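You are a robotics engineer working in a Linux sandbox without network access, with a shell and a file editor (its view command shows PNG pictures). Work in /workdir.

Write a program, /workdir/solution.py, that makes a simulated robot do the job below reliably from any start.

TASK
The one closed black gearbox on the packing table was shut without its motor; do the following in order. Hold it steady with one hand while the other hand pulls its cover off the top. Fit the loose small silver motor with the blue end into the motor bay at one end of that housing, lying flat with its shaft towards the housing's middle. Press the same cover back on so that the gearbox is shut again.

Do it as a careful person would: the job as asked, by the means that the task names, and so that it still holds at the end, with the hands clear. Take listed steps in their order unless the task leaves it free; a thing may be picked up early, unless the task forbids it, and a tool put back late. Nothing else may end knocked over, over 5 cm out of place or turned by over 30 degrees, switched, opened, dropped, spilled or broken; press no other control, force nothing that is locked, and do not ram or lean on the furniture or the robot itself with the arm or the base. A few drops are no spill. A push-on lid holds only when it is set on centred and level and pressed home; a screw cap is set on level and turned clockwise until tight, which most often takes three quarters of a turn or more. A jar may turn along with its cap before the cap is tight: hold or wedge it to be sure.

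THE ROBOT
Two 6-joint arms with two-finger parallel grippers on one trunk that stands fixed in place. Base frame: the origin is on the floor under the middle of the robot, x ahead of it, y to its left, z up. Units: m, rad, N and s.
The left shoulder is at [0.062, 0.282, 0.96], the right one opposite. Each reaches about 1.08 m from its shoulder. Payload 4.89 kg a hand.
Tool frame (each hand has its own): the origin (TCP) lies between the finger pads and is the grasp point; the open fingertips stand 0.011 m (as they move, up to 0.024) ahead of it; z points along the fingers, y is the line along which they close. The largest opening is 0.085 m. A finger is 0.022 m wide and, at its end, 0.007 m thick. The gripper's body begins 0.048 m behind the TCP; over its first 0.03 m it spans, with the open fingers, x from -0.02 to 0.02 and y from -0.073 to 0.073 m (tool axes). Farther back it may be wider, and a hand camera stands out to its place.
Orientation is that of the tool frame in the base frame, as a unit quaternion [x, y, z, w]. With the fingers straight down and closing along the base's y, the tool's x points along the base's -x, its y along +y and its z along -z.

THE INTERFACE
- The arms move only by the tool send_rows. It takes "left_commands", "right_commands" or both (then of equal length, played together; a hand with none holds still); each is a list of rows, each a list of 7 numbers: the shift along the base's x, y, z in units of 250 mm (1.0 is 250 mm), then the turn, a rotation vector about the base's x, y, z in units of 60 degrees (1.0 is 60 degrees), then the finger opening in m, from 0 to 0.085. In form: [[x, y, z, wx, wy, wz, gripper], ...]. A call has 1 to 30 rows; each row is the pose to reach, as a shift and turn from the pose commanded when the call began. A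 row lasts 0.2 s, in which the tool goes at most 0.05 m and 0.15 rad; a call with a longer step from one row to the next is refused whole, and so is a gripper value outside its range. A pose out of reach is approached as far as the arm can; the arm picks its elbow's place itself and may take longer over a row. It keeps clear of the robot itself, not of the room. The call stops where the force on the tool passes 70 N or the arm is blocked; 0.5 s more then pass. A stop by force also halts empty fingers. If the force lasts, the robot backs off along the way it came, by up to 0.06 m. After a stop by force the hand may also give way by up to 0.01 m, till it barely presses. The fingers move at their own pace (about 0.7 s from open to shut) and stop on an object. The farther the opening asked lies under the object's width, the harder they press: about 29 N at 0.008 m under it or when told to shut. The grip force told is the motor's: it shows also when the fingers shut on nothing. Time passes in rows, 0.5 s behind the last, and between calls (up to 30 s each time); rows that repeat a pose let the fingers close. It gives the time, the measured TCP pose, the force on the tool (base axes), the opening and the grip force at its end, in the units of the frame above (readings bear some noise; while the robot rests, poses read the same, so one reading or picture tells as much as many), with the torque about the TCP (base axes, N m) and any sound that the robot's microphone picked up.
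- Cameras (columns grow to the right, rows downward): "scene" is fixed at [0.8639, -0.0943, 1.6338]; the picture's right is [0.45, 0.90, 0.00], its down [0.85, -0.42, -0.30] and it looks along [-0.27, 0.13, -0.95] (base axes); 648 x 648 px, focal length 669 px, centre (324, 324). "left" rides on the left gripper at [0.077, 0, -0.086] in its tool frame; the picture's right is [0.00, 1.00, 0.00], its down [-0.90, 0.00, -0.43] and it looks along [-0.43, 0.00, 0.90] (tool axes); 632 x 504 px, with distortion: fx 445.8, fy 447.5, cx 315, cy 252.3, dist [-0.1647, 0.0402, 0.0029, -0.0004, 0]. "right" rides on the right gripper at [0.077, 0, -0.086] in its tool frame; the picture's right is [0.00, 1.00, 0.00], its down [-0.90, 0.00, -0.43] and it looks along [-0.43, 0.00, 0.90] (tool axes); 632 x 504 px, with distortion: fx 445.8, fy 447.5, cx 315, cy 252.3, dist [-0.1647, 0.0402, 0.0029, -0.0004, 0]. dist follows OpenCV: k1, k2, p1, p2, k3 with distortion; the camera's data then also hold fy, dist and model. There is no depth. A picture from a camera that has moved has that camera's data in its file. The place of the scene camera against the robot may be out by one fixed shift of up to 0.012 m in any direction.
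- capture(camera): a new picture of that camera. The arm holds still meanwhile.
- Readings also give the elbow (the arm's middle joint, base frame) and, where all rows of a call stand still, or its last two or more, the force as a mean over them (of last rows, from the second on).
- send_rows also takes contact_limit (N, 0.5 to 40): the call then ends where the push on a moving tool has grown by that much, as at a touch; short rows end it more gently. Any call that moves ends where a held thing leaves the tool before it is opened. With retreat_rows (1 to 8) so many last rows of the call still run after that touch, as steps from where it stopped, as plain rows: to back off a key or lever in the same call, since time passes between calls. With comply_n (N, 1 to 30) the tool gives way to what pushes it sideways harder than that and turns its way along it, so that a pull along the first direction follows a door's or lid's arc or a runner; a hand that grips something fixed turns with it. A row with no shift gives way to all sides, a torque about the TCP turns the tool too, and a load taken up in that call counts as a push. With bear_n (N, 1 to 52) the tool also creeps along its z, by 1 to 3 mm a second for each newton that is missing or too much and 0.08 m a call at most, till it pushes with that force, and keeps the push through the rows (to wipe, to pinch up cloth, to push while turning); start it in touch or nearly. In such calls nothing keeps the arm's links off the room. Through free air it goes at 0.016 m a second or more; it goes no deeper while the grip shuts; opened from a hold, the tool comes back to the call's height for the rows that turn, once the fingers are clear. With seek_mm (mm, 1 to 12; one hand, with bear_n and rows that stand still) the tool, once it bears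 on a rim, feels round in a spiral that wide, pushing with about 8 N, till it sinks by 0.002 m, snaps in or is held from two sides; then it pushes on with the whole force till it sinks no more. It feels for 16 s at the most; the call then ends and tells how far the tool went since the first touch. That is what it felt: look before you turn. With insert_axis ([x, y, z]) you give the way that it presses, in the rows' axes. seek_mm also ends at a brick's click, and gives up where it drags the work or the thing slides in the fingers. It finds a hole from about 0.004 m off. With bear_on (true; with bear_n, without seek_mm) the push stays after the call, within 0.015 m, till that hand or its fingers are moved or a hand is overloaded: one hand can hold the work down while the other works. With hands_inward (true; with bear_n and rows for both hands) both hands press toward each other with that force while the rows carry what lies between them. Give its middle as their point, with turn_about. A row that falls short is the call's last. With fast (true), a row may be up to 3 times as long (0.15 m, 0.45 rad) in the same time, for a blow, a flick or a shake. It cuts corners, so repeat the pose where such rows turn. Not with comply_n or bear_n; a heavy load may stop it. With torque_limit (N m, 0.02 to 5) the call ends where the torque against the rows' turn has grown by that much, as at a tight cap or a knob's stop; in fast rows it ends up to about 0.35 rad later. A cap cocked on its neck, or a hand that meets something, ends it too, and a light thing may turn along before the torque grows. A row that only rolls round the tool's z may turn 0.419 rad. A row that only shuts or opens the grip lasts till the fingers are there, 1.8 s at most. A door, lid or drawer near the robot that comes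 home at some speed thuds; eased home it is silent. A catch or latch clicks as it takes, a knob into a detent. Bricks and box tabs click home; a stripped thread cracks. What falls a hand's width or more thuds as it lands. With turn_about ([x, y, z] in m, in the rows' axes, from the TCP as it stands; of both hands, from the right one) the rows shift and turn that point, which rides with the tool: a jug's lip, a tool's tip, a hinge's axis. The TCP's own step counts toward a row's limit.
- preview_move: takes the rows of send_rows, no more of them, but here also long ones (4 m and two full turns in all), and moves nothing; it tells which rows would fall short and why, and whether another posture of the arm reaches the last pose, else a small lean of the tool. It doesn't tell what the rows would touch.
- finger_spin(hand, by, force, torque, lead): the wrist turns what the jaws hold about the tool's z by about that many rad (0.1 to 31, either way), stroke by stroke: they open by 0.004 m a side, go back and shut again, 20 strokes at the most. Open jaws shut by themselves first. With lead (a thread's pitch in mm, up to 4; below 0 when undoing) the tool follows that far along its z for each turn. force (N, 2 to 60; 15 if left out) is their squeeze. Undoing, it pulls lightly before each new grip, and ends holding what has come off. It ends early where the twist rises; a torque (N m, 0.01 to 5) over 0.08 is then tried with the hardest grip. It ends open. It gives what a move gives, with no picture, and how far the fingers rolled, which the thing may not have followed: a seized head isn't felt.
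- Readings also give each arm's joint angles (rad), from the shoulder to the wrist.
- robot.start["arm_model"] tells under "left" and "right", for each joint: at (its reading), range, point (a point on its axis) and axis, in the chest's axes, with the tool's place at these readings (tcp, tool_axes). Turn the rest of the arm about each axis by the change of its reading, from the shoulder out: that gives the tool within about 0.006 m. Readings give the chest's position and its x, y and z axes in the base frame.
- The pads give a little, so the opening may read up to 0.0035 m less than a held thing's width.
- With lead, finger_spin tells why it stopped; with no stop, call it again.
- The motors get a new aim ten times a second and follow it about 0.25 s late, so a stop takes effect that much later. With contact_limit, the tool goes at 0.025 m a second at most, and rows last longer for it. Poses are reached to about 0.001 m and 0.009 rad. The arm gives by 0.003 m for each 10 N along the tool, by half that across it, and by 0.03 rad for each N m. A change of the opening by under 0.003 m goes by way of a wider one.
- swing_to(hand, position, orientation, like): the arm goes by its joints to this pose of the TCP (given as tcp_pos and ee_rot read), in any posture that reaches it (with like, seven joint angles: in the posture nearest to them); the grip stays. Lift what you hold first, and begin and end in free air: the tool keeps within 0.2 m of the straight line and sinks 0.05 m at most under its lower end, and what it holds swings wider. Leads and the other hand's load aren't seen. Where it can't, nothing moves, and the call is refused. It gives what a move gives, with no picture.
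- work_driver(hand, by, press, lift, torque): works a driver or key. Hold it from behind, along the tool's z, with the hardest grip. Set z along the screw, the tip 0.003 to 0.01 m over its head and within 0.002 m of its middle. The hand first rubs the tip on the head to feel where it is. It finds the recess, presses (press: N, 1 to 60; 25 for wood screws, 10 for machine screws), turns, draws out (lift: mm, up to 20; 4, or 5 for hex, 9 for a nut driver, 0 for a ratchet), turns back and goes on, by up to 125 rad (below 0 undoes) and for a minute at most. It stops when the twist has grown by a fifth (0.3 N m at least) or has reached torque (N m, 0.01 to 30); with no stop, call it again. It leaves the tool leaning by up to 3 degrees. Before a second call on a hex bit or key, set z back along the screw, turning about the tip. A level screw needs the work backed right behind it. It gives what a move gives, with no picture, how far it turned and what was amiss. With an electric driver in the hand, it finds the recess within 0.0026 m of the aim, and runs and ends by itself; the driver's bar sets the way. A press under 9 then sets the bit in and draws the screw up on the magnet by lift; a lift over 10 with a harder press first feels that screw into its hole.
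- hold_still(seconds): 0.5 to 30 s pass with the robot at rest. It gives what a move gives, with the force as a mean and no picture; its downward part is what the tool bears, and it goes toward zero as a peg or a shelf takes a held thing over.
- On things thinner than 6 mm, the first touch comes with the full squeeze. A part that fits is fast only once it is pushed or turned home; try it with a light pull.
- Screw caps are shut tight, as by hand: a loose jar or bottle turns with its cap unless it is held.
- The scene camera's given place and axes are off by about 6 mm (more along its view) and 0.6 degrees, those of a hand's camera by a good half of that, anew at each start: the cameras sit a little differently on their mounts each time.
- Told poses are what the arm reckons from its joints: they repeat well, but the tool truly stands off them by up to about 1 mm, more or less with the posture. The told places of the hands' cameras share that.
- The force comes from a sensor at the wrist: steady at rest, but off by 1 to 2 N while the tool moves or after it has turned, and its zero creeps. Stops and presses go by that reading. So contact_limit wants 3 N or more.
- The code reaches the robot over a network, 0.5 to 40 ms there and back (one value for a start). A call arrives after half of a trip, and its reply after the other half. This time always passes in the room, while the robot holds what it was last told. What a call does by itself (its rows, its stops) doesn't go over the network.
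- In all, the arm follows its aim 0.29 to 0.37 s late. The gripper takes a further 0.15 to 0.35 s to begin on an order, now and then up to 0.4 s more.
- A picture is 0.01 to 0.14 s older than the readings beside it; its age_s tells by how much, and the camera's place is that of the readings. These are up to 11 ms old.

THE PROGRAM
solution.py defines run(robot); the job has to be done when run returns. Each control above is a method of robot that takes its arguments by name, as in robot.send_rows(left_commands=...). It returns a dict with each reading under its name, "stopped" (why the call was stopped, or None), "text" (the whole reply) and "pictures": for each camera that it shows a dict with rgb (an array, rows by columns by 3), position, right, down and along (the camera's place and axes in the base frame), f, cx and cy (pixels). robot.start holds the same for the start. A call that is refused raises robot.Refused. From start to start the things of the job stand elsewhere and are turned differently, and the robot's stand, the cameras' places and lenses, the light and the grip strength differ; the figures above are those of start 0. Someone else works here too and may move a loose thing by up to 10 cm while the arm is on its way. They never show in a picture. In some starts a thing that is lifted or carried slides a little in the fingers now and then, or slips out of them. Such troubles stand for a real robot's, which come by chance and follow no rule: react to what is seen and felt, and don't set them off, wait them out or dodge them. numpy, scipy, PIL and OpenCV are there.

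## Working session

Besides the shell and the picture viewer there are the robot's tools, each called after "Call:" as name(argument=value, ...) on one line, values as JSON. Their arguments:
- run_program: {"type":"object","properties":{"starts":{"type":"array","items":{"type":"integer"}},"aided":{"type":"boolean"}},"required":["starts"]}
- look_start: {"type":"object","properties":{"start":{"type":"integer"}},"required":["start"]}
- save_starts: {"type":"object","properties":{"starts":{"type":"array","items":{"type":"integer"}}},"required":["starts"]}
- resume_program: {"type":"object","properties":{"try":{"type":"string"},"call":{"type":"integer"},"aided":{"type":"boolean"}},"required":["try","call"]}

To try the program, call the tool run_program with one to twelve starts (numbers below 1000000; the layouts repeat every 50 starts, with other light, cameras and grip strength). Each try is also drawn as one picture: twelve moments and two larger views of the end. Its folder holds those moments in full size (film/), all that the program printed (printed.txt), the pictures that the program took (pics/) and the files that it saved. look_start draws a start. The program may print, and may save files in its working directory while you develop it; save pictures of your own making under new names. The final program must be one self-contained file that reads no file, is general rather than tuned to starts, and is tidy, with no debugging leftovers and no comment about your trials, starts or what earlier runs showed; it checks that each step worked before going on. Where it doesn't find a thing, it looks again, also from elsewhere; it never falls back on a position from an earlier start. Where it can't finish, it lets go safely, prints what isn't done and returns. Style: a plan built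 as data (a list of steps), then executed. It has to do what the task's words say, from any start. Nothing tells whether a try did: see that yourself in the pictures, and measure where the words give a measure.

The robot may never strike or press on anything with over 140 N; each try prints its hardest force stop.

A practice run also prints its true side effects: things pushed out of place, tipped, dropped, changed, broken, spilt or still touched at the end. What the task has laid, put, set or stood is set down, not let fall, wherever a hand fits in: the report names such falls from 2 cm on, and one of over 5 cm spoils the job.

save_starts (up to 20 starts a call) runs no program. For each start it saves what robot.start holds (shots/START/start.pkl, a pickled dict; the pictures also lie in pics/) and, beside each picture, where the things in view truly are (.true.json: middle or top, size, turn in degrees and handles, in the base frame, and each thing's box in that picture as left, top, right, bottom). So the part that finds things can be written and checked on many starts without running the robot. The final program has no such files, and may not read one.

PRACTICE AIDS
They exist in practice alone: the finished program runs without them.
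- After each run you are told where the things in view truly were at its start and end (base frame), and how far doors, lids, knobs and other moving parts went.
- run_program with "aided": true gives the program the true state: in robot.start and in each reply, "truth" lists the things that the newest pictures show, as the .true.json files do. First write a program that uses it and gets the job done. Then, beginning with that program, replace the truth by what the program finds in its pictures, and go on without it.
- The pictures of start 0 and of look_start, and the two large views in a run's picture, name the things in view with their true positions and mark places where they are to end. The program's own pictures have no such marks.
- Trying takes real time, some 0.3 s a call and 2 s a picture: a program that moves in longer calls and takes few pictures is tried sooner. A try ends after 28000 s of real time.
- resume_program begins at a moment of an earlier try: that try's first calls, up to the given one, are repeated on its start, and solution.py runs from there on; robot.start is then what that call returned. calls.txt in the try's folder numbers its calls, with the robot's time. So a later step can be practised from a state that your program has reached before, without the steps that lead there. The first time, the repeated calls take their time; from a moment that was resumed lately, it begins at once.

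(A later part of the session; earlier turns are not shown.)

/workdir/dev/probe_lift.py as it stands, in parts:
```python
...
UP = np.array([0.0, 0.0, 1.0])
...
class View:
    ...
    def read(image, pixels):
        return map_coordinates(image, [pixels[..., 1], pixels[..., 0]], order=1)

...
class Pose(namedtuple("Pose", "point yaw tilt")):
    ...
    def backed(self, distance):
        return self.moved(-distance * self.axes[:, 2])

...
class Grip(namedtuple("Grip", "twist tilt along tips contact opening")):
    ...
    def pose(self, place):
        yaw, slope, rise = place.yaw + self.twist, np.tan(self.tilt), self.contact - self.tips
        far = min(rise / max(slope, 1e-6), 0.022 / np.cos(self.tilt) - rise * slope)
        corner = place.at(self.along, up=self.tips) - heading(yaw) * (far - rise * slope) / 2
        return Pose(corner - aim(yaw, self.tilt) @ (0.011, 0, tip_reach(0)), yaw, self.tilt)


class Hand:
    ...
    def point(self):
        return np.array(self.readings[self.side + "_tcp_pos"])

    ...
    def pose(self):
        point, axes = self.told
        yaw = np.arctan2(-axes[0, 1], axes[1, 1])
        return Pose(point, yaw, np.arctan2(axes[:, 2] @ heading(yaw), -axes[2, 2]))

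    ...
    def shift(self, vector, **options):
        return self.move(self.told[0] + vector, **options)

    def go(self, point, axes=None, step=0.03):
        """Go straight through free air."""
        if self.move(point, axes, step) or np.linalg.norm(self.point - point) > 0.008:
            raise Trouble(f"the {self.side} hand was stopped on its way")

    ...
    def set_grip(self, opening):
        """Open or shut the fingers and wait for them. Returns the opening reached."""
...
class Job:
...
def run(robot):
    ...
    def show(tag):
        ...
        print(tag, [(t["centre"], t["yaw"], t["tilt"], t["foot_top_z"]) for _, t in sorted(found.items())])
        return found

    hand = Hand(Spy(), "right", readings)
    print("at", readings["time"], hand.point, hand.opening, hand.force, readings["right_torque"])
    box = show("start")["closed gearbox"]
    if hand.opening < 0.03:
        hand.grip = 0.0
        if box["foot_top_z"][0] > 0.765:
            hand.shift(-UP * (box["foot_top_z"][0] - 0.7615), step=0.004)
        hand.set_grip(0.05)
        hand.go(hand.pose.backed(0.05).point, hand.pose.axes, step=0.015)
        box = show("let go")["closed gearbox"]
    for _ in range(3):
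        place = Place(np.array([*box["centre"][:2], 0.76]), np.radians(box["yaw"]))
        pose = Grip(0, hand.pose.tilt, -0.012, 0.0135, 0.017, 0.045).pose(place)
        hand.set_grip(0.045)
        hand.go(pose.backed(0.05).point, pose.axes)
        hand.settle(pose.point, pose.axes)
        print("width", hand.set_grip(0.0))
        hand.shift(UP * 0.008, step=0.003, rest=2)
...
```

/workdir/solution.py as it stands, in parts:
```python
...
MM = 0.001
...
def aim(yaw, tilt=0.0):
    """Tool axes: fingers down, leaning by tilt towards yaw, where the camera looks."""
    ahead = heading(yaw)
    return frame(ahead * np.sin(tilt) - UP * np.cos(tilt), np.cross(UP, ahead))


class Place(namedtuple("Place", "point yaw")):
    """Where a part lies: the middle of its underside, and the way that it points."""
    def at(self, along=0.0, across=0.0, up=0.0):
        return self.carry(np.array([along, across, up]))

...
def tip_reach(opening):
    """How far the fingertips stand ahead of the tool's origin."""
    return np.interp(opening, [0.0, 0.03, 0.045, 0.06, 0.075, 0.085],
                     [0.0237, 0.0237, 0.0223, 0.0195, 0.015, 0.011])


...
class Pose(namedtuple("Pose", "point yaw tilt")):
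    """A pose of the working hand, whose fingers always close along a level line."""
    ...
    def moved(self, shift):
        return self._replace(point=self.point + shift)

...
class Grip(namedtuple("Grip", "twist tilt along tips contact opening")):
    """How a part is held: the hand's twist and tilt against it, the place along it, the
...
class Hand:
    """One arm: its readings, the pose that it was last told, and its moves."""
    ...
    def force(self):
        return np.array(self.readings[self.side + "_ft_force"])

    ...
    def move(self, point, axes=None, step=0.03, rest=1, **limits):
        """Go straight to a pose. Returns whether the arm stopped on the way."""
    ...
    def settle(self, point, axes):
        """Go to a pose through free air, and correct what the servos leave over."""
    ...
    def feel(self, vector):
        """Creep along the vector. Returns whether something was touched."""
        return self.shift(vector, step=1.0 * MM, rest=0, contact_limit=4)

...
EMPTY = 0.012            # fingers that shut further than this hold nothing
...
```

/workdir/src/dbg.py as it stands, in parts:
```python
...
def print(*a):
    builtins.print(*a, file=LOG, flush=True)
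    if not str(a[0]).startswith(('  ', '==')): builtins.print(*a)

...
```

Call:
resume_program(try="041_start48", call=161, aided=true)

```text
start 48: the program ran to its end; ended at 288 s after 16 calls; force stops 0; side effects: housing shut/cap is still touched; picture: runs/054_start48/film.png
truly, at the start (base frame, m): closed gearbox middle [0.693, -0.056, 0.765], turned 45.0 degrees; toy motor middle [0.537, 0.109, 0.768], turned -15.0 degrees; motor bay top [0.666, -0.084, 0.762], turned 45.0 degrees; top left spares cabinet drawer middle [0.861, 0.148, 1.008], slid to 0.0 (shut 0.0, open 0.125); second left spares cabinet drawer middle [0.861, 0.148, 0.935], slid to 0.0 (shut 0.0, open 0.125); third left spares cabinet drawer middle [0.861, 0.148, 0.862], slid to 0.0 (shut 0.0, open 0.125); gearbox cover middle [0.693, -0.056, 0.776], turned 45.0 degrees; second second spares cabinet drawer middle [0.929, 0.079, 0.935], slid to 0.0 (shut 0.0, open 0.125); bottom left spares cabinet drawer middle [0.861, 0.148, 0.789], slid to 0.0 (shut 0.0, open 0.125); third second spares cabinet drawer middle [0.929, 0.079, 0.862], slid to 0.0 (shut 0.0, open 0.125); packing box middle [1.054, -0.304, 0.79], turned -42.0 degrees; bottom second spares cabinet drawer middle [0.929, 0.079, 0.789], slid to 0.0 (shut 0.0, open 0.125)
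truly, at the end (base frame, m): closed gearbox middle [0.696, -0.053, 0.773], turned 45.0 degrees; toy motor middle [0.669, -0.08, 0.777], turned 46.0 degrees; motor bay top [0.669, -0.081, 0.77], turned 45.0 degrees; gearbox cover middle [0.696, -0.053, 0.784], turned 45.0 degrees; bottom left spares cabinet drawer middle [0.861, 0.148, 0.789], slid to 0.0 (shut 0.0, open 0.125); third left spares cabinet drawer middle [0.861, 0.148, 0.862], slid to 0.0 (shut 0.0, open 0.125); bottom second spares cabinet drawer middle [0.929, 0.079, 0.789], slid to 0.0 (shut 0.0, open 0.125); third second spares cabinet drawer middle [0.929, 0.079, 0.862], slid to 0.0 (shut 0.0, open 0.125); second left spares cabinet drawer middle [0.861, 0.148, 0.935], slid to 0.0 (shut 0.0, open 0.125); second second spares cabinet drawer middle [0.929, 0.079, 0.935], slid to 0.0 (shut 0.0, open 0.125); bottom third spares cabinet drawer middle [0.998, 0.011, 0.789], slid to 0.0 (shut 0.0, open 0.125); third third spares cabinet drawer middle [0.998, 0.011, 0.862], slid to 0.0 (shut 0.0, open 0.125); top left spares cabinet drawer middle [0.861, 0.148, 1.008], slid to 0.0 (shut 0.0, open 0.125); second third spares cabinet drawer middle [0.998, 0.011, 0.935], slid to 0.0 (shut 0.0, open 0.125); bottom right spares cabinet drawer middle [1.067, -0.058, 0.789], slid to 0.0 (shut 0.0, open 0.125); third right spares cabinet drawer middle [1.067, -0.058, 0.862], slid to 0.0 (shut 0.0, open 0.125)
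truly, parts that move: top left spares cabinet drawer slides from 0 (shut) to 125 (open) mm: 0 at the start, 0 to 0 on the way, 0 at the end; second left spares cabinet drawer slides from 0 (shut) to 125 (open) mm: 0 at the start, 0 to 0 on the way, 0 at the end; third left spares cabinet drawer slides from 0 (shut) to 125 (open) mm: 0 at the start, 0 to 0 on the way, 0 at the end; second second spares cabinet drawer slides from 0 (shut) to 125 (open) mm: 0 at the start, 0 to 0 on the way, 0 at the end; bottom left spares cabinet drawer slides from 0 (shut) to 125 (open) mm: 0 at the start, 0 to 0 on the way, 0 at the end; third second spares cabinet drawer slides from 0 (shut) to 125 (open) mm: 0 at the start, 0 to 0 on the way, 0 at the end; bottom second spares cabinet drawer slides from 0 (shut) to 125 (open) mm: 0 at the start, 0 to 0 on the way, 0 at the end; bottom third spares cabinet drawer slides from 0 (shut) to 125 (open) mm: 0 at the start, 0 to 0 on the way, 0 at the end
at 272.3 [ 0.6873 -0.0619  0.7901] 0.026 [-0.1  0.2  1.2] [-0.09, 0.04, -0.02]
start [([0.696, -0.053, 0.768], 45.0, 2, [0.76, 0.775]), ([0.696, -0.053, 0.778], 45.0, 2, [0.771, 0.785])]
let go [([0.696, -0.053, 0.765], 45.0, 0, [0.76, 0.771]), ([0.696, -0.053, 0.776], 45.0, 0, [0.771, 0.781])]
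width 0.026
lifted by the cover, width 0.026 [([0.696, -0.053, 0.773], 45.0, 0, [0.768, 0.779]), ([0.696, -0.053, 0.784], 45.0, 0, [0.779, 0.789])]
COVER IS FAST
```

```bash
cd /workdir; python3 - <<'E'
s=open('dev/probe_lift.py').read()
old=s[s.index('        if box["foot_top_z"][0] > 0.765:'):s.index('        hand.set_grip(0.05)\n        hand.go(hand.pose.backed(0.05).point, hand.pose.axes, step=0.015)\n        box = show("let go")')]
new='''        hand.shift(-UP * 0.022, step=0.004, rest=2)
        for i in range(9):
            hand.shift(-UP * 0.001, step=0.002, rest=2)
            print(i, hand.point[2], readings.get("right_mean force"), readings["right_torque"])
        show("pressed")
'''
open('dev/probe_pry.py','w').write(s.replace(old,new))
E
cp dev/probe_pry.py solution.py; tail -45 solution.py | head -24
```

```text
    send = robot.send_rows

    class Spy:
        def send_rows(self, **kw):
            r = send(**kw)
            for l in r["text"].split("\n"):
                if l.startswith("heard"):
                    print("   ", r["time"], l)
            return r

    def show(tag):
        found = {}
        for camera in ("scene", "right"):
            for thing in robot.capture(camera=camera).get("truth", []):
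                if thing["name"] in ("closed gearbox", "gearbox cover"):
                    found[thing["name"]] = thing
        print(tag, [(t["centre"], t["yaw"], t["tilt"], t["foot_top_z"]) for _, t in sorted(found.items())])
        return found

    hand = Hand(Spy(), "right", readings)
    print("at", readings["time"], hand.point, hand.opening, hand.force, readings["right_torque"])
    box = show("start")["closed gearbox"]
    if hand.opening < 0.03:
        hand.grip = 0.0
```

Call:
resume_program(try="041_start48", call=159, aided=true)

```text
start 48: the program ran to its end; ended at 296 s after 25 calls; force stops 0; side effects: housing shut/cap is still touched; picture: runs/055_start48/film.png
truly, at the start (base frame, m): closed gearbox middle [0.693, -0.056, 0.765], turned 45.0 degrees; toy motor middle [0.537, 0.109, 0.768], turned -15.0 degrees; motor bay top [0.666, -0.084, 0.762], turned 45.0 degrees; top left spares cabinet drawer middle [0.861, 0.148, 1.008], slid to 0.0 (shut 0.0, open 0.125); second left spares cabinet drawer middle [0.861, 0.148, 0.935], slid to 0.0 (shut 0.0, open 0.125); third left spares cabinet drawer middle [0.861, 0.148, 0.862], slid to 0.0 (shut 0.0, open 0.125); gearbox cover middle [0.693, -0.056, 0.776], turned 45.0 degrees; second second spares cabinet drawer middle [0.929, 0.079, 0.935], slid to 0.0 (shut 0.0, open 0.125); bottom left spares cabinet drawer middle [0.861, 0.148, 0.789], slid to 0.0 (shut 0.0, open 0.125); third second spares cabinet drawer middle [0.929, 0.079, 0.862], slid to 0.0 (shut 0.0, open 0.125); packing box middle [1.054, -0.304, 0.79], turned -42.0 degrees; bottom second spares cabinet drawer middle [0.929, 0.079, 0.789], slid to 0.0 (shut 0.0, open 0.125)
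truly, at the end (base frame, m): closed gearbox middle [0.696, -0.054, 0.773], turned 44.0 degrees; toy motor middle [0.669, -0.08, 0.777], turned 46.0 degrees; motor bay top [0.668, -0.081, 0.77], turned 44.0 degrees; gearbox cover middle [0.696, -0.054, 0.784], turned 44.0 degrees; bottom left spares cabinet drawer middle [0.861, 0.148, 0.789], slid to 0.0 (shut 0.0, open 0.125); third left spares cabinet drawer middle [0.861, 0.148, 0.862], slid to 0.0 (shut 0.0, open 0.125); bottom second spares cabinet drawer middle [0.929, 0.079, 0.789], slid to 0.0 (shut 0.0, open 0.125); third second spares cabinet drawer middle [0.929, 0.079, 0.862], slid to 0.0 (shut 0.0, open 0.125); second left spares cabinet drawer middle [0.861, 0.148, 0.935], slid to 0.0 (shut 0.0, open 0.125); second second spares cabinet drawer middle [0.929, 0.079, 0.935], slid to 0.0 (shut 0.0, open 0.125); bottom third spares cabinet drawer middle [0.998, 0.011, 0.789], slid to 0.0 (shut 0.0, open 0.125); third third spares cabinet drawer middle [0.998, 0.011, 0.862], slid to 0.0 (shut 0.0, open 0.125); top left spares cabinet drawer middle [0.861, 0.148, 1.008], slid to 0.0 (shut 0.0, open 0.125); second third spares cabinet drawer middle [0.998, 0.011, 0.935], slid to 0.0 (shut 0.0, open 0.125); bottom right spares cabinet drawer middle [1.067, -0.058, 0.789], slid to 0.0 (shut 0.0, open 0.125); third right spares cabinet drawer middle [1.067, -0.058, 0.862], slid to 0.0 (shut 0.0, open 0.125)
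truly, parts that move: top left spares cabinet drawer slides from 0 (shut) to 125 (open) mm: 0 at the start, 0 to 0 on the way, 0 at the end; second left spares cabinet drawer slides from 0 (shut) to 125 (open) mm: 0 at the start, 0 to 0 on the way, 0 at the end; third left spares cabinet drawer slides from 0 (shut) to 125 (open) mm: 0 at the start, 0 to 0 on the way, 0 at the end; second second spares cabinet drawer slides from 0 (shut) to 125 (open) mm: 0 at the start, 0 to 0 on the way, 0 at the end; bottom left spares cabinet drawer slides from 0 (shut) to 125 (open) mm: 0 at the start, 0 to 0 on the way, 0 at the end; third second spares cabinet drawer slides from 0 (shut) to 125 (open) mm: 0 at the start, 0 to 0 on the way, 0 at the end; bottom second spares cabinet drawer slides from 0 (shut) to 125 (open) mm: 0 at the start, 0 to 0 on the way, 0 at the end; bottom third spares cabinet drawer slides from 0 (shut) to 125 (open) mm: 0 at the start, 0 to 0 on the way, 0 at the end
at 268.9 [ 0.6872 -0.0615  0.8137] 0.026 [ 1.8  1.8 -1.5] [-0.24, 0.21, 0.02]
start [([0.696, -0.053, 0.791], 45.0, 2, [0.784, 0.799]), ([0.696, -0.053, 0.802], 45.0, 2, [0.795, 0.809])]
0 0.7909 [2.59, 2.23, -0.96] [-0.31, 0.32, 0.02]
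1 0.79 [2.35, 2.12, -0.41] [-0.28, 0.31, 0.02]
2 0.7899 [2.46, 2.11, 1.53] [-0.29, 0.38, 0.03]
3 0.7897 [2.25, 2.03, 3.69] [-0.39, 0.42, 0.02]
4 0.7895 [2.06, 2.11, 5.88] [-0.49, 0.52, 0.0]
5 0.7895 [2.1, 2.38, 7.7] [-0.51, 0.59, 0.01]
6 0.7895 [2.25, 2.27, 7.9] [-0.54, 0.61, 0.0]
7 0.7883 [1.78, 1.29, 8.49] [-0.62, 0.63, 0.03]
8 0.7881 [2.03, 2.21, 10.56] [-0.55, 0.65, 0.04]
pressed [([0.696, -0.054, 0.765], 45.0, 0, [0.76, 0.771]), ([0.696, -0.054, 0.776], 45.0, 0, [0.771, 0.781])]
let go [([0.696, -0.054, 0.765], 45.0, 0, [0.76, 0.771]), ([0.696, -0.054, 0.776], 45.0, 0, [0.771, 0.781])]
width 0.026
lifted by the cover, width 0.026 [([0.696, -0.054, 0.773], 44.0, 0, [0.768, 0.779]), ([0.696, -0.054, 0.784], 44.0, 0, [0.779, 0.789])]
COVER IS FAST
```

```bash
cd /workdir; cp dev/probe_lift.py solution.py
```

```text
(no output)
```

Call:
resume_program(try="041_start48", call=165, aided=true)

```text
start 48: the program ran to its end; ended at 289 s after 10 calls; force stops 0; side effects: housing shut/cap is still touched; picture: runs/056_start48/film.png
truly, at the start (base frame, m): closed gearbox middle [0.693, -0.056, 0.765], turned 45.0 degrees; toy motor middle [0.537, 0.109, 0.768], turned -15.0 degrees; motor bay top [0.666, -0.084, 0.762], turned 45.0 degrees; top left spares cabinet drawer middle [0.861, 0.148, 1.008], slid to 0.0 (shut 0.0, open 0.125); second left spares cabinet drawer middle [0.861, 0.148, 0.935], slid to 0.0 (shut 0.0, open 0.125); third left spares cabinet drawer middle [0.861, 0.148, 0.862], slid to 0.0 (shut 0.0, open 0.125); gearbox cover middle [0.693, -0.056, 0.776], turned 45.0 degrees; second second spares cabinet drawer middle [0.929, 0.079, 0.935], slid to 0.0 (shut 0.0, open 0.125); bottom left spares cabinet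 drawer middle [0.861, 0.148, 0.789], slid to 0.0 (shut 0.0, open 0.125); third second spares cabinet drawer middle [0.929, 0.079, 0.862], slid to 0.0 (shut 0.0, open 0.125); packing box middle [1.054, -0.304, 0.79], turned -42.0 degrees; bottom second spares cabinet drawer middle [0.929, 0.079, 0.789], slid to 0.0 (shut 0.0, open 0.125)
truly, at the end (base frame, m): closed gearbox middle [0.697, -0.053, 0.765], turned 45.0 degrees; toy motor middle [0.67, -0.079, 0.77], turned 45.0 degrees; motor bay top [0.669, -0.08, 0.762], turned 45.0 degrees; gearbox cover middle [0.697, -0.053, 0.785], turned 45.0 degrees; bottom left spares cabinet drawer middle [0.861, 0.148, 0.789], slid to 0.0 (shut 0.0, open 0.125); third left spares cabinet drawer middle [0.861, 0.148, 0.862], slid to 0.0 (shut 0.0, open 0.125); bottom second spares cabinet drawer middle [0.929, 0.079, 0.789], slid to 0.0 (shut 0.0, open 0.125); third second spares cabinet drawer middle [0.929, 0.079, 0.862], slid to 0.0 (shut 0.0, open 0.125); second left spares cabinet drawer middle [0.861, 0.148, 0.935], slid to 0.0 (shut 0.0, open 0.125); second second spares cabinet drawer middle [0.929, 0.079, 0.935], slid to 0.0 (shut 0.0, open 0.125); bottom third spares cabinet drawer middle [0.998, 0.011, 0.789], slid to 0.0 (shut 0.0, open 0.125); third third spares cabinet drawer middle [0.998, 0.011, 0.862], slid to 0.0 (shut 0.0, open 0.125); top left spares cabinet drawer middle [0.861, 0.148, 1.008], slid to 0.0 (shut 0.0, open 0.125); second third spares cabinet drawer middle [0.998, 0.011, 0.935], slid to 0.0 (shut 0.0, open 0.125); bottom right spares cabinet drawer middle [1.067, -0.058, 0.789], slid to 0.0 (shut 0.0, open 0.125); third right spares cabinet drawer middle [1.067, -0.058, 0.862], slid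 to 0.0 (shut 0.0, open 0.125)
truly, parts that move: top left spares cabinet drawer slides from 0 (shut) to 125 (open) mm: 0 at the start, 0 to 0 on the way, 0 at the end; second left spares cabinet drawer slides from 0 (shut) to 125 (open) mm: 0 at the start, 0 to 0 on the way, 0 at the end; third left spares cabinet drawer slides from 0 (shut) to 125 (open) mm: 0 at the start, 0 to 0 on the way, 0 at the end; second second spares cabinet drawer slides from 0 (shut) to 125 (open) mm: 0 at the start, 0 to 0 on the way, 0 at the end; bottom left spares cabinet drawer slides from 0 (shut) to 125 (open) mm: 0 at the start, 0 to 0 on the way, 0 at the end; third second spares cabinet drawer slides from 0 (shut) to 125 (open) mm: 0 at the start, 0 to 0 on the way, 0 at the end; bottom second spares cabinet drawer slides from 0 (shut) to 125 (open) mm: 0 at the start, 0 to 0 on the way, 0 at the end; second third spares cabinet drawer slides from 0 (shut) to 125 (open) mm: 0 at the start, 0 to 0 on the way, 0 at the end
at 278.6 [ 0.6868 -0.0624  0.9172] 0.0505 [ 0.1 -0.1  0. ] [0.01, 0.03, -0.05]
start [([0.697, -0.053, 0.765], 45.0, 0, [0.76, 0.771]), ([0.697, -0.053, 0.777], 45.0, 0, [0.772, 0.782])]
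width 0.026
lifted by the cover, width 0.026 [([0.697, -0.053, 0.765], 45.0, 0, [0.76, 0.771]), ([0.697, -0.053, 0.785], 45.0, 0, [0.78, 0.79])]
COVER IS LOOSE
```

```bash
cd /workdir && cp bak/solution_039.py dev/probe_stress.py && cat >> dev/probe_stress.py <<'E'


VARIANTS, CYCLES, SEED = ["both"], 60, 1


def run(robot):
    readings = dict(robot.start)
    send = robot.send_rows
    heard, phase = [], ["start"]
    log = open("log.txt", "w")

    class Spy:
        def send_rows(self, **kw):
            r = send(**kw)
            for l in r["text"].split("\n"):
                if l.startswith("heard"):
                    heard.append((phase[0], l[7:]))
            return r

    def see():
        for camera in ("right", "scene"):
            found = {t["name"]: t for t in robot.capture(camera=camera).get("truth", [])}
            if "closed gearbox" in found and "gearbox cover" in found:
                return found["closed gearbox"], found["gearbox cover"]

    rng = np.random.default_rng(SEED)
    hand = Hand(Spy(), "right", readings)
    spots = [Place(np.array([0.66, 0.03, 0.76]), np.radians(100)), Place(np.array([0.696, -0.053, 0.76]), np.radians(45))]
    pops = 0
    for cycle in range(CYCLES):
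        variant = VARIANTS[cycle % len(VARIANTS)]
        box, cover = see()
        if box["tilt"] > 5:
            print("tipped", cycle); break
        true = Place(np.array([*box["centre"][:2], 0.76]), np.radians(box["yaw"]))
        tilt = np.radians(rng.choice([0, 0, 2, -2, 4, -4, 7, -7]))
        err = rng.normal(0, [2 * MM, 0.7 * MM, 0.3 * MM, np.radians(1)])
        place = Place(true.at(*err[:3]), true.yaw + err[3])
        grip = Grip(0, 0, -0.01, 0.003 if variant == "both" else 0.0125, 0.02, 0.05)
        pose = grip.pose(place)
        tips = pose.point - UP * tip_reach(0)
        pose = Pose(tips - aim(pose.yaw, tilt) @ (0, 0, tip_reach(0)) + UP * 0.011 * abs(np.sin(tilt)), pose.yaw, tilt)
        heard.clear()
        phase[0] = "approach"
        hand.set_grip(0.05)
        hand.go(pose.backed(0.035).point, pose.axes)
        hand.move(pose.point, pose.axes, step=0.005, contact_limit=8)
        hand.settle(pose.point, pose.axes)
        phase[0] = "grip"
        hand.set_grip(0.0)
        phase[0] = "rise"
        hand.shift(UP * 0.027, step=0.015)
        phase[0] = "carry"
        goal = grip.pose(spots[cycle % 2]).moved(UP * 0.027)
        hand.move(goal.point, goal.axes, step=0.015)
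        hand.settle(*hand.told)
        slipped = hand.opening < EMPTY
        phase[0] = "lower"
        first = hand.shift(-UP * 0.025, step=0.004, rest=0, contact_limit=5)
        f1, second = hand.force[2], None
        if not first:
            phase[0] = "feel"
            second = hand.feel(-UP * 5 * MM)
        f2, z = hand.force[2], hand.point[2] - goal.point[2] + 0.027
        phase[0] = "open"
        hand.set_grip(0.05)
        phase[0] = "back"
        hand.shift(UP * 0.05, step=0.015)
        line = (cycle, variant, round(np.degrees(tilt)), (err[:3] / MM).round(1), round(np.degrees(err[3]), 1), "slip" if slipped else "", first, f1, second, f2, round(z / MM, 1), list(heard))
        print(*line, file=log, flush=True)
        if any("pop" in h[1] for h in heard):
            pops += 1
            print(*line)
            box, cover = see()
            print("   ", box["centre"], cover["centre"], cover["yaw"], cover["tilt"])
            heard.clear()
            hand.set_grip(0.0)
            top = np.array([*cover["centre"][:2], 0.781 + tip_reach(0)])
            hand.go(top + UP * 0.005, aim(np.radians(cover["yaw"])))
            hand.move(top - UP * 0.006, step=0.002, rest=2, contact_limit=20)
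            hand.go(top + UP * 0.03)
            if not any("snap" in h[1] for h in heard):
                print("    no snap again"); break
    print("cycles", cycle + 1, "pops", pops)
E
cp dev/probe_stress.py solution.py
```

```text
(no output)
```

Call:
resume_program(try="041_start48", call=163, aided=true)

```text
start 48: the program crashed; ended at 728 s after 310 calls; force stops 0; side effects: none; picture: runs/057_start48/film.png
truly, at the start (base frame, m): closed gearbox middle [0.693, -0.056, 0.765], turned 45.0 degrees; toy motor middle [0.537, 0.109, 0.768], turned -15.0 degrees; motor bay top [0.666, -0.084, 0.762], turned 45.0 degrees; top left spares cabinet drawer middle [0.861, 0.148, 1.008], slid to 0.0 (shut 0.0, open 0.125); second left spares cabinet drawer middle [0.861, 0.148, 0.935], slid to 0.0 (shut 0.0, open 0.125); third left spares cabinet drawer middle [0.861, 0.148, 0.862], slid to 0.0 (shut 0.0, open 0.125); gearbox cover middle [0.693, -0.056, 0.776], turned 45.0 degrees; second second spares cabinet drawer middle [0.929, 0.079, 0.935], slid to 0.0 (shut 0.0, open 0.125); bottom left spares cabinet drawer middle [0.861, 0.148, 0.789], slid to 0.0 (shut 0.0, open 0.125); third second spares cabinet drawer middle [0.929, 0.079, 0.862], slid to 0.0 (shut 0.0, open 0.125); packing box middle [1.054, -0.304, 0.79], turned -42.0 degrees; bottom second spares cabinet drawer middle [0.929, 0.079, 0.789], slid to 0.0 (shut 0.0, open 0.125)
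truly, at the end (base frame, m): closed gearbox middle [0.699, -0.041, 0.765], turned 50.0 degrees; toy motor middle [0.675, -0.07, 0.77], turned 49.0 degrees; motor bay top [0.674, -0.071, 0.762], turned 50.0 degrees; gearbox cover middle [0.699, -0.041, 0.776], turned 50.0 degrees; bottom left spares cabinet drawer middle [0.861, 0.148, 0.789], slid to 0.0 (shut 0.0, open 0.125); third left spares cabinet drawer middle [0.861, 0.148, 0.862], slid to 0.0 (shut 0.0, open 0.125); bottom second spares cabinet drawer middle [0.929, 0.079, 0.789], slid to 0.0 (shut 0.0, open 0.125); third second spares cabinet drawer middle [0.929, 0.079, 0.862], slid to 0.0 (shut 0.0, open 0.125); second left spares cabinet drawer middle [0.861, 0.148, 0.935], slid to 0.0 (shut 0.0, open 0.125); second second spares cabinet drawer middle [0.929, 0.079, 0.935], slid to 0.0 (shut 0.0, open 0.125); bottom third spares cabinet drawer middle [0.998, 0.011, 0.789], slid to 0.0 (shut 0.0, open 0.125); third third spares cabinet drawer middle [0.998, 0.011, 0.862], slid to 0.0 (shut 0.0, open 0.125); top left spares cabinet drawer middle [0.861, 0.148, 1.008], slid to 0.0 (shut 0.0, open 0.125); second third spares cabinet drawer middle [0.998, 0.011, 0.935], slid to 0.0 (shut 0.0, open 0.125); bottom right spares cabinet drawer middle [1.067, -0.058, 0.789], slid to 0.0 (shut 0.0, open 0.125); third right spares cabinet drawer middle [1.067, -0.058, 0.862], slid to 0.0 (shut 0.0, open 0.125)
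truly, parts that move: top left spares cabinet drawer slides from 0 (shut) to 125 (open) mm: 0 at the start, 0 to 0 on the way, 0 at the end; second left spares cabinet drawer slides from 0 (shut) to 125 (open) mm: 0 at the start, 0 to 0 on the way, 0 at the end; third left spares cabinet drawer slides from 0 (shut) to 125 (open) mm: 0 at the start, 0 to 0 on the way, 0 at the end; second second spares cabinet drawer slides from 0 (shut) to 125 (open) mm: 0 at the start, 0 to 0 on the way, 0 at the end; bottom left spares cabinet drawer slides from 0 (shut) to 125 (open) mm: 0 at the start, 0 to 0 on the way, 0 at the end; third second spares cabinet drawer slides from 0 (shut) to 125 (open) mm: 0 at the start, 0 to 0 on the way, 0 at the end; bottom second spares cabinet drawer slides from 0 (shut) to 125 (open) mm: 0 at the start, 0 to 0 on the way, 0 at the end; bottom third spares cabinet drawer slides from 0 (shut) to 125 (open) mm: 0 at the start, 0 to 0 on the way, 0 at the end
Traceback (most recent call last):
  File "solution.py", line 1504, in run
    hand.settle(*hand.told)
    ~~~~~~~~~~~^^^^^^^^^^^^
  File "solution.py", line 577, in settle
    self.go(point, axes, step=0.015)
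    ~~~~~~~^^^^^^^^^^^^^^^^^^^^^^^^^
  File "solution.py", line 573, in go
    raise Trouble(f"the {self.side} hand was stopped on its way")
<run_path>.Trouble: the right hand was stopped on its way
```

```bash
cd /workdir; cp bak/solution_039.py solution.py; cat runs/057_start48/log.txt; tail -5 runs/057_start48/calls.txt
```

```text
0 both -2 [ 1.6  0.2 -0.4] 0.9  False 0.3 True -0.2 1.3 []
1 both 4 [ 0.9 -0.4  0.2] 0.4  False 1.1 True 0.6 2.2 []
2 both 0 [ 0.1  0.4 -0.2] -0.2  False -0.1 True 0.9 0.1 []
3 both 0 [-1.   0.4  0. ] -0.3  False 0.0 True 1.1 -0.2 []
4 both -7 [-0.5  0.  -0.1] 1.3 slip True 1.5 None 1.5 19.0 []
5 both 0 [ 2.  -1.9 -0.6] -0.2 slip True 1.0 None 1.0 17.9 []
6 both -7 [0.4 0.2 0.6] -1.1  True 0.1 None 0.1 13.1 []
7 both 2 [-0.8  1.4  0.2] 0.7  False 0.4 True 0.0 2.0 []
8 both -4 [-3.3  0.1  0. ] -1.2  True 1.1 None 1.1 4.0 []
9 both 4 [-1.4 -0.1 -0.3] -0.1  True 1.3 None 1.3 4.7 []
10 both -4 [ 0.1 -0.4  0.2] 0.9  True 1.3 None 1.3 4.4 []
11 both 4 [ 0.6 -0.6  0.2] -0.5  True 0.8 None 0.8 5.0 []
12 both -2 [-2.1  0.6 -0. ] -1.2  True 1.0 None 1.0 5.0 []
13 both 0 [-0.6  0.   0.1] -1.0 slip True 1.5 None 1.5 17.9 []
14 both -2 [ 0.4 -0.3  0.1] 0.8  False 2.7 True 0.3 2.2 []
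15 both 7 [-3.3  0.2  0.4] -0.3  True 0.0 None 0.0 9.9 []
16 both 7 [1.5 0.2 0.3] -0.3 slip True 1.5 None 1.5 18.7 []
17 both -2 [-3.  -0.1 -0.1] 0.8 slip True 1.1 None 1.1 18.0 []
18 both -4 [-3.3 -0.8  0.3] 0.7  True 1.0 None 1.0 4.0 []
19 both 7 [-1.3 -0.   0.1] 0.5  True 0.5 None 0.5 9.7 []
20 both -4 [ 0.5 -0.1 -0.1] 1.1  True 1.5 None 1.5 4.5 []
469 722.1 s send_rows
470 724.0 s send_rows
471 725.3 s send_rows
472 727.8 s send_rows
473 728.5 s send_rows
```

```bash
cd /workdir && for r in 042 044 045 046 047 048 049 050 051 052 053 054 055 056; do echo "$r: $(diff <(head -165 runs/041_start48/calls.txt) <(head -165 runs/${r}_start48/calls.txt) | grep '^>' | head -1)  | $(stat -c %y runs/${r}_start48/calls.txt | cut -c12-19)"; done; python3 - <<'E'
import json,glob
for f in sorted(glob.glob('/workdir/runs/041_start48/pics/*.json'))[-3:]:
    print(f, open(f).read()[:330].replace('\n',' '))
E
ls runs/041_start48/pics | tail -8; ls runs/052_start48/ runs/052_start48/pics
```

```text
042:   | 00:00:00
044: > 139 235.2 s capture  | 00:00:00
045: > 141 238.2 s capture  | 00:00:00
046: > 138 232.3 s capture  | 00:00:00
047: > 140 237.1 s capture  | 00:00:00
048: > 141 238.2 s capture  | 00:00:00
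049: > 154 256.8 s capture  | 00:00:00
050: > 160 269.0 s capture  | 00:00:00
051: > 160 268.9 s capture  | 00:00:00
052: > 161 272.3 s send_rows  | 00:00:00
053: > 161 272.3 s send_rows  | 00:00:00
054: > 161 272.3 s send_rows  | 00:00:00
055: > 160 268.9 s capture  | 00:00:00
056:   | 00:00:00
/workdir/runs/041_start48/pics/162_right.json {"position": [0.6373, 0.1922, 0.898], "right": [-0.6953, -0.7187, -0.005], "down": [-0.6499, 0.6257, 0.4314], "along": [-0.3069, 0.3032, -0.9021], "f": 445.8, "cx": 315.0, "cy": 252.3, "fy": 447.5, "dist": [-0.1647, 0.0402, 0.0029, -0.0004, 0], "model": "radial", "age_s": 0.037}
/workdir/runs/041_start48/pics/177_right.json {"position": [0.6352, 0.197, 0.9222], "right": [-0.6952, -0.7188, 0.0033], "down": [-0.6486, 0.6293, 0.4283], "along": [-0.31, 0.2956, -0.9036], "f": 445.8, "cx": 315.0, "cy": 252.3, "fy": 447.5, "dist": [-0.1647, 0.0402, 0.0029, -0.0004, 0], "model": "radial", "age_s": 0.024}
/workdir/runs/041_start48/pics/196_right.json {"position": [0.6337, -0.1164, 0.9224], "right": [-0.7056, 0.7086, -0.0026], "down": [0.6377, 0.6366, 0.4337], "along": [0.309, 0.3044, -0.9011], "f": 445.8, "cx": 315.0, "cy": 252.3, "fy": 447.5, "dist": [-0.1647, 0.0402, 0.0029, -0.0004, 0], "model": "radial", "age_s": 0.032}
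153_right.json
153_right.png
162_right.json
162_right.png
177_right.json
177_right.png
196_right.json
196_right.png
runs/052_start48/:
calls.txt
film
film.png
pics
printed.txt
solution.py

runs/052_start48/pics:
198_scene.json
198_scene.png
199_right.json
199_right.png
202_scene.json
202_scene.png
203_right.json
203_right.png
212_scene.json
212_scene.png
213_right.json
213_right.png
```

```bash
cd /workdir && cp dev/probe_lift.py solution.py
```

```text
(no output)
```

Call:
resume_program(try="042_start48", call=161, aided=true)

```text
start 48: the program ran to its end; ended at 286 s after 14 calls; force stops 0; side effects: housing shut/cap is still touched; picture: runs/058_start48/film.png
truly, at the start (base frame, m): closed gearbox middle [0.693, -0.056, 0.765], turned 45.0 degrees; toy motor middle [0.537, 0.109, 0.768], turned -15.0 degrees; motor bay top [0.666, -0.084, 0.762], turned 45.0 degrees; top left spares cabinet drawer middle [0.861, 0.148, 1.008], slid to 0.0 (shut 0.0, open 0.125); second left spares cabinet drawer middle [0.861, 0.148, 0.935], slid to 0.0 (shut 0.0, open 0.125); third left spares cabinet drawer middle [0.861, 0.148, 0.862], slid to 0.0 (shut 0.0, open 0.125); gearbox cover middle [0.693, -0.056, 0.776], turned 45.0 degrees; second second spares cabinet drawer middle [0.929, 0.079, 0.935], slid to 0.0 (shut 0.0, open 0.125); bottom left spares cabinet drawer middle [0.861, 0.148, 0.789], slid to 0.0 (shut 0.0, open 0.125); third second spares cabinet drawer middle [0.929, 0.079, 0.862], slid to 0.0 (shut 0.0, open 0.125); packing box middle [1.054, -0.304, 0.79], turned -42.0 degrees; bottom second spares cabinet drawer middle [0.929, 0.079, 0.789], slid to 0.0 (shut 0.0, open 0.125)
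truly, at the end (base frame, m): closed gearbox middle [0.696, -0.053, 0.774], turned 44.0 degrees; toy motor middle [0.669, -0.079, 0.778], turned 45.0 degrees; motor bay top [0.668, -0.08, 0.77], turned 44.0 degrees; gearbox cover middle [0.696, -0.053, 0.784], turned 45.0 degrees; bottom left spares cabinet drawer middle [0.861, 0.148, 0.789], slid to 0.0 (shut 0.0, open 0.125); third left spares cabinet drawer middle [0.861, 0.148, 0.862], slid to 0.0 (shut 0.0, open 0.125); bottom second spares cabinet drawer middle [0.929, 0.079, 0.789], slid to 0.0 (shut 0.0, open 0.125); third second spares cabinet drawer middle [0.929, 0.079, 0.862], slid to 0.0 (shut 0.0, open 0.125); second left spares cabinet drawer middle [0.861, 0.148, 0.935], slid to 0.0 (shut 0.0, open 0.125); second second spares cabinet drawer middle [0.929, 0.079, 0.935], slid to 0.0 (shut 0.0, open 0.125); bottom third spares cabinet drawer middle [0.998, 0.011, 0.789], slid to 0.0 (shut 0.0, open 0.125); third third spares cabinet drawer middle [0.998, 0.011, 0.862], slid to 0.0 (shut 0.0, open 0.125); top left spares cabinet drawer middle [0.861, 0.148, 1.008], slid to 0.0 (shut 0.0, open 0.125); second third spares cabinet drawer middle [0.998, 0.011, 0.935], slid to 0.0 (shut 0.0, open 0.125); bottom right spares cabinet drawer middle [1.067, -0.058, 0.789], slid to 0.0 (shut 0.0, open 0.125); third right spares cabinet drawer middle [1.067, -0.058, 0.862], slid to 0.0 (shut 0.0, open 0.125)
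truly, parts that move: top left spares cabinet drawer slides from 0 (shut) to 125 (open) mm: 0 at the start, 0 to 0 on the way, 0 at the end; second left spares cabinet drawer slides from 0 (shut) to 125 (open) mm: 0 at the start, 0 to 0 on the way, 0 at the end; third left spares cabinet drawer slides from 0 (shut) to 125 (open) mm: 0 at the start, 0 to 0 on the way, 0 at the end; second second spares cabinet drawer slides from 0 (shut) to 125 (open) mm: 0 at the start, 0 to 0 on the way, 0 at the end; bottom left spares cabinet drawer slides from 0 (shut) to 125 (open) mm: 0 at the start, 0 to 0 on the way, 0 at the end; third second spares cabinet drawer slides from 0 (shut) to 125 (open) mm: 0 at the start, 0 to 0 on the way, 0 at the end; bottom second spares cabinet drawer slides from 0 (shut) to 125 (open) mm: 0 at the start, 0 to 0 on the way, 0 at the end; bottom third spares cabinet drawer slides from 0 (shut) to 125 (open) mm: 0 at the start, 0 to 0 on the way, 0 at the end
at 272.3 [ 0.6873 -0.0619  0.7901] 0.026 [-0.1  0.2  1.2] [-0.09, 0.04, -0.02]
start [([0.696, -0.053, 0.768], 45.0, 2, [0.76, 0.775]), ([0.696, -0.053, 0.778], 45.0, 2, [0.771, 0.785])]
let go [([0.696, -0.053, 0.765], 45.0, 0, [0.76, 0.771]), ([0.696, -0.053, 0.776], 45.0, 0, [0.771, 0.781])]
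width 0.026
lifted by the cover, width 0.026 [([0.696, -0.053, 0.774], 44.0, 0, [0.768, 0.779]), ([0.696, -0.053, 0.784], 45.0, 0, [0.779, 0.789])]
COVER IS FAST
```

```bash
cd /workdir && python3 - <<'E'
s=open('dev/probe_stress.py').read()
s=s.replace('VARIANTS, CYCLES, SEED = ["both"], 60, 1','VARIANTS, CYCLES, SEED = ["both", "both", "cover"], 75, 2')
s=s.replace('rng.choice([0, 0, 2, -2, 4, -4, 7, -7])','rng.choice([0, 1, -1, 2, -2, 3, -3, 5, -5])')
s=s.replace('''        hand.settle(*hand.told)
        slipped = hand.opening < EMPTY
''','''        hand.move(goal.point, goal.axes)
        slipped = hand.opening < EMPTY
        if slipped:
            hand.set_grip(0.05)
            print(cycle, variant, "slip", list(heard), file=log, flush=True)
            if not heard:
                hand.move(goal.point + UP * 0.03, goal.axes)
                continue
''')
s=s.replace('''        first = hand.shift(-UP * 0.025, step=0.004, rest=0, contact_limit=5)''','''        first = hand.shift(-UP * 0.025, step=0.004, rest=0, contact_limit=12)''')
s=s.replace('''            second = hand.feel(-UP * 5 * MM)
''','''            second = rng.choice([4, 5, 6, 7])
            hand.shift(-UP * second * MM, step=MM, rest=0, contact_limit=20)
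''')
s=s.replace('hand.go(pose.backed(0.035).point, pose.axes)\n        hand.move(pose.point, pose.axes, step=0.005, contact_limit=8)\n        hand.settle(pose.point, pose.axes)','hand.move(pose.backed(0.035).point, pose.axes)\n        hand.move(pose.point, pose.axes, step=0.005, contact_limit=8)')
open('dev/probe_stress.py','w').write(s)
E
cp dev/probe_stress.py solution.py
```

```text
(no output)
```

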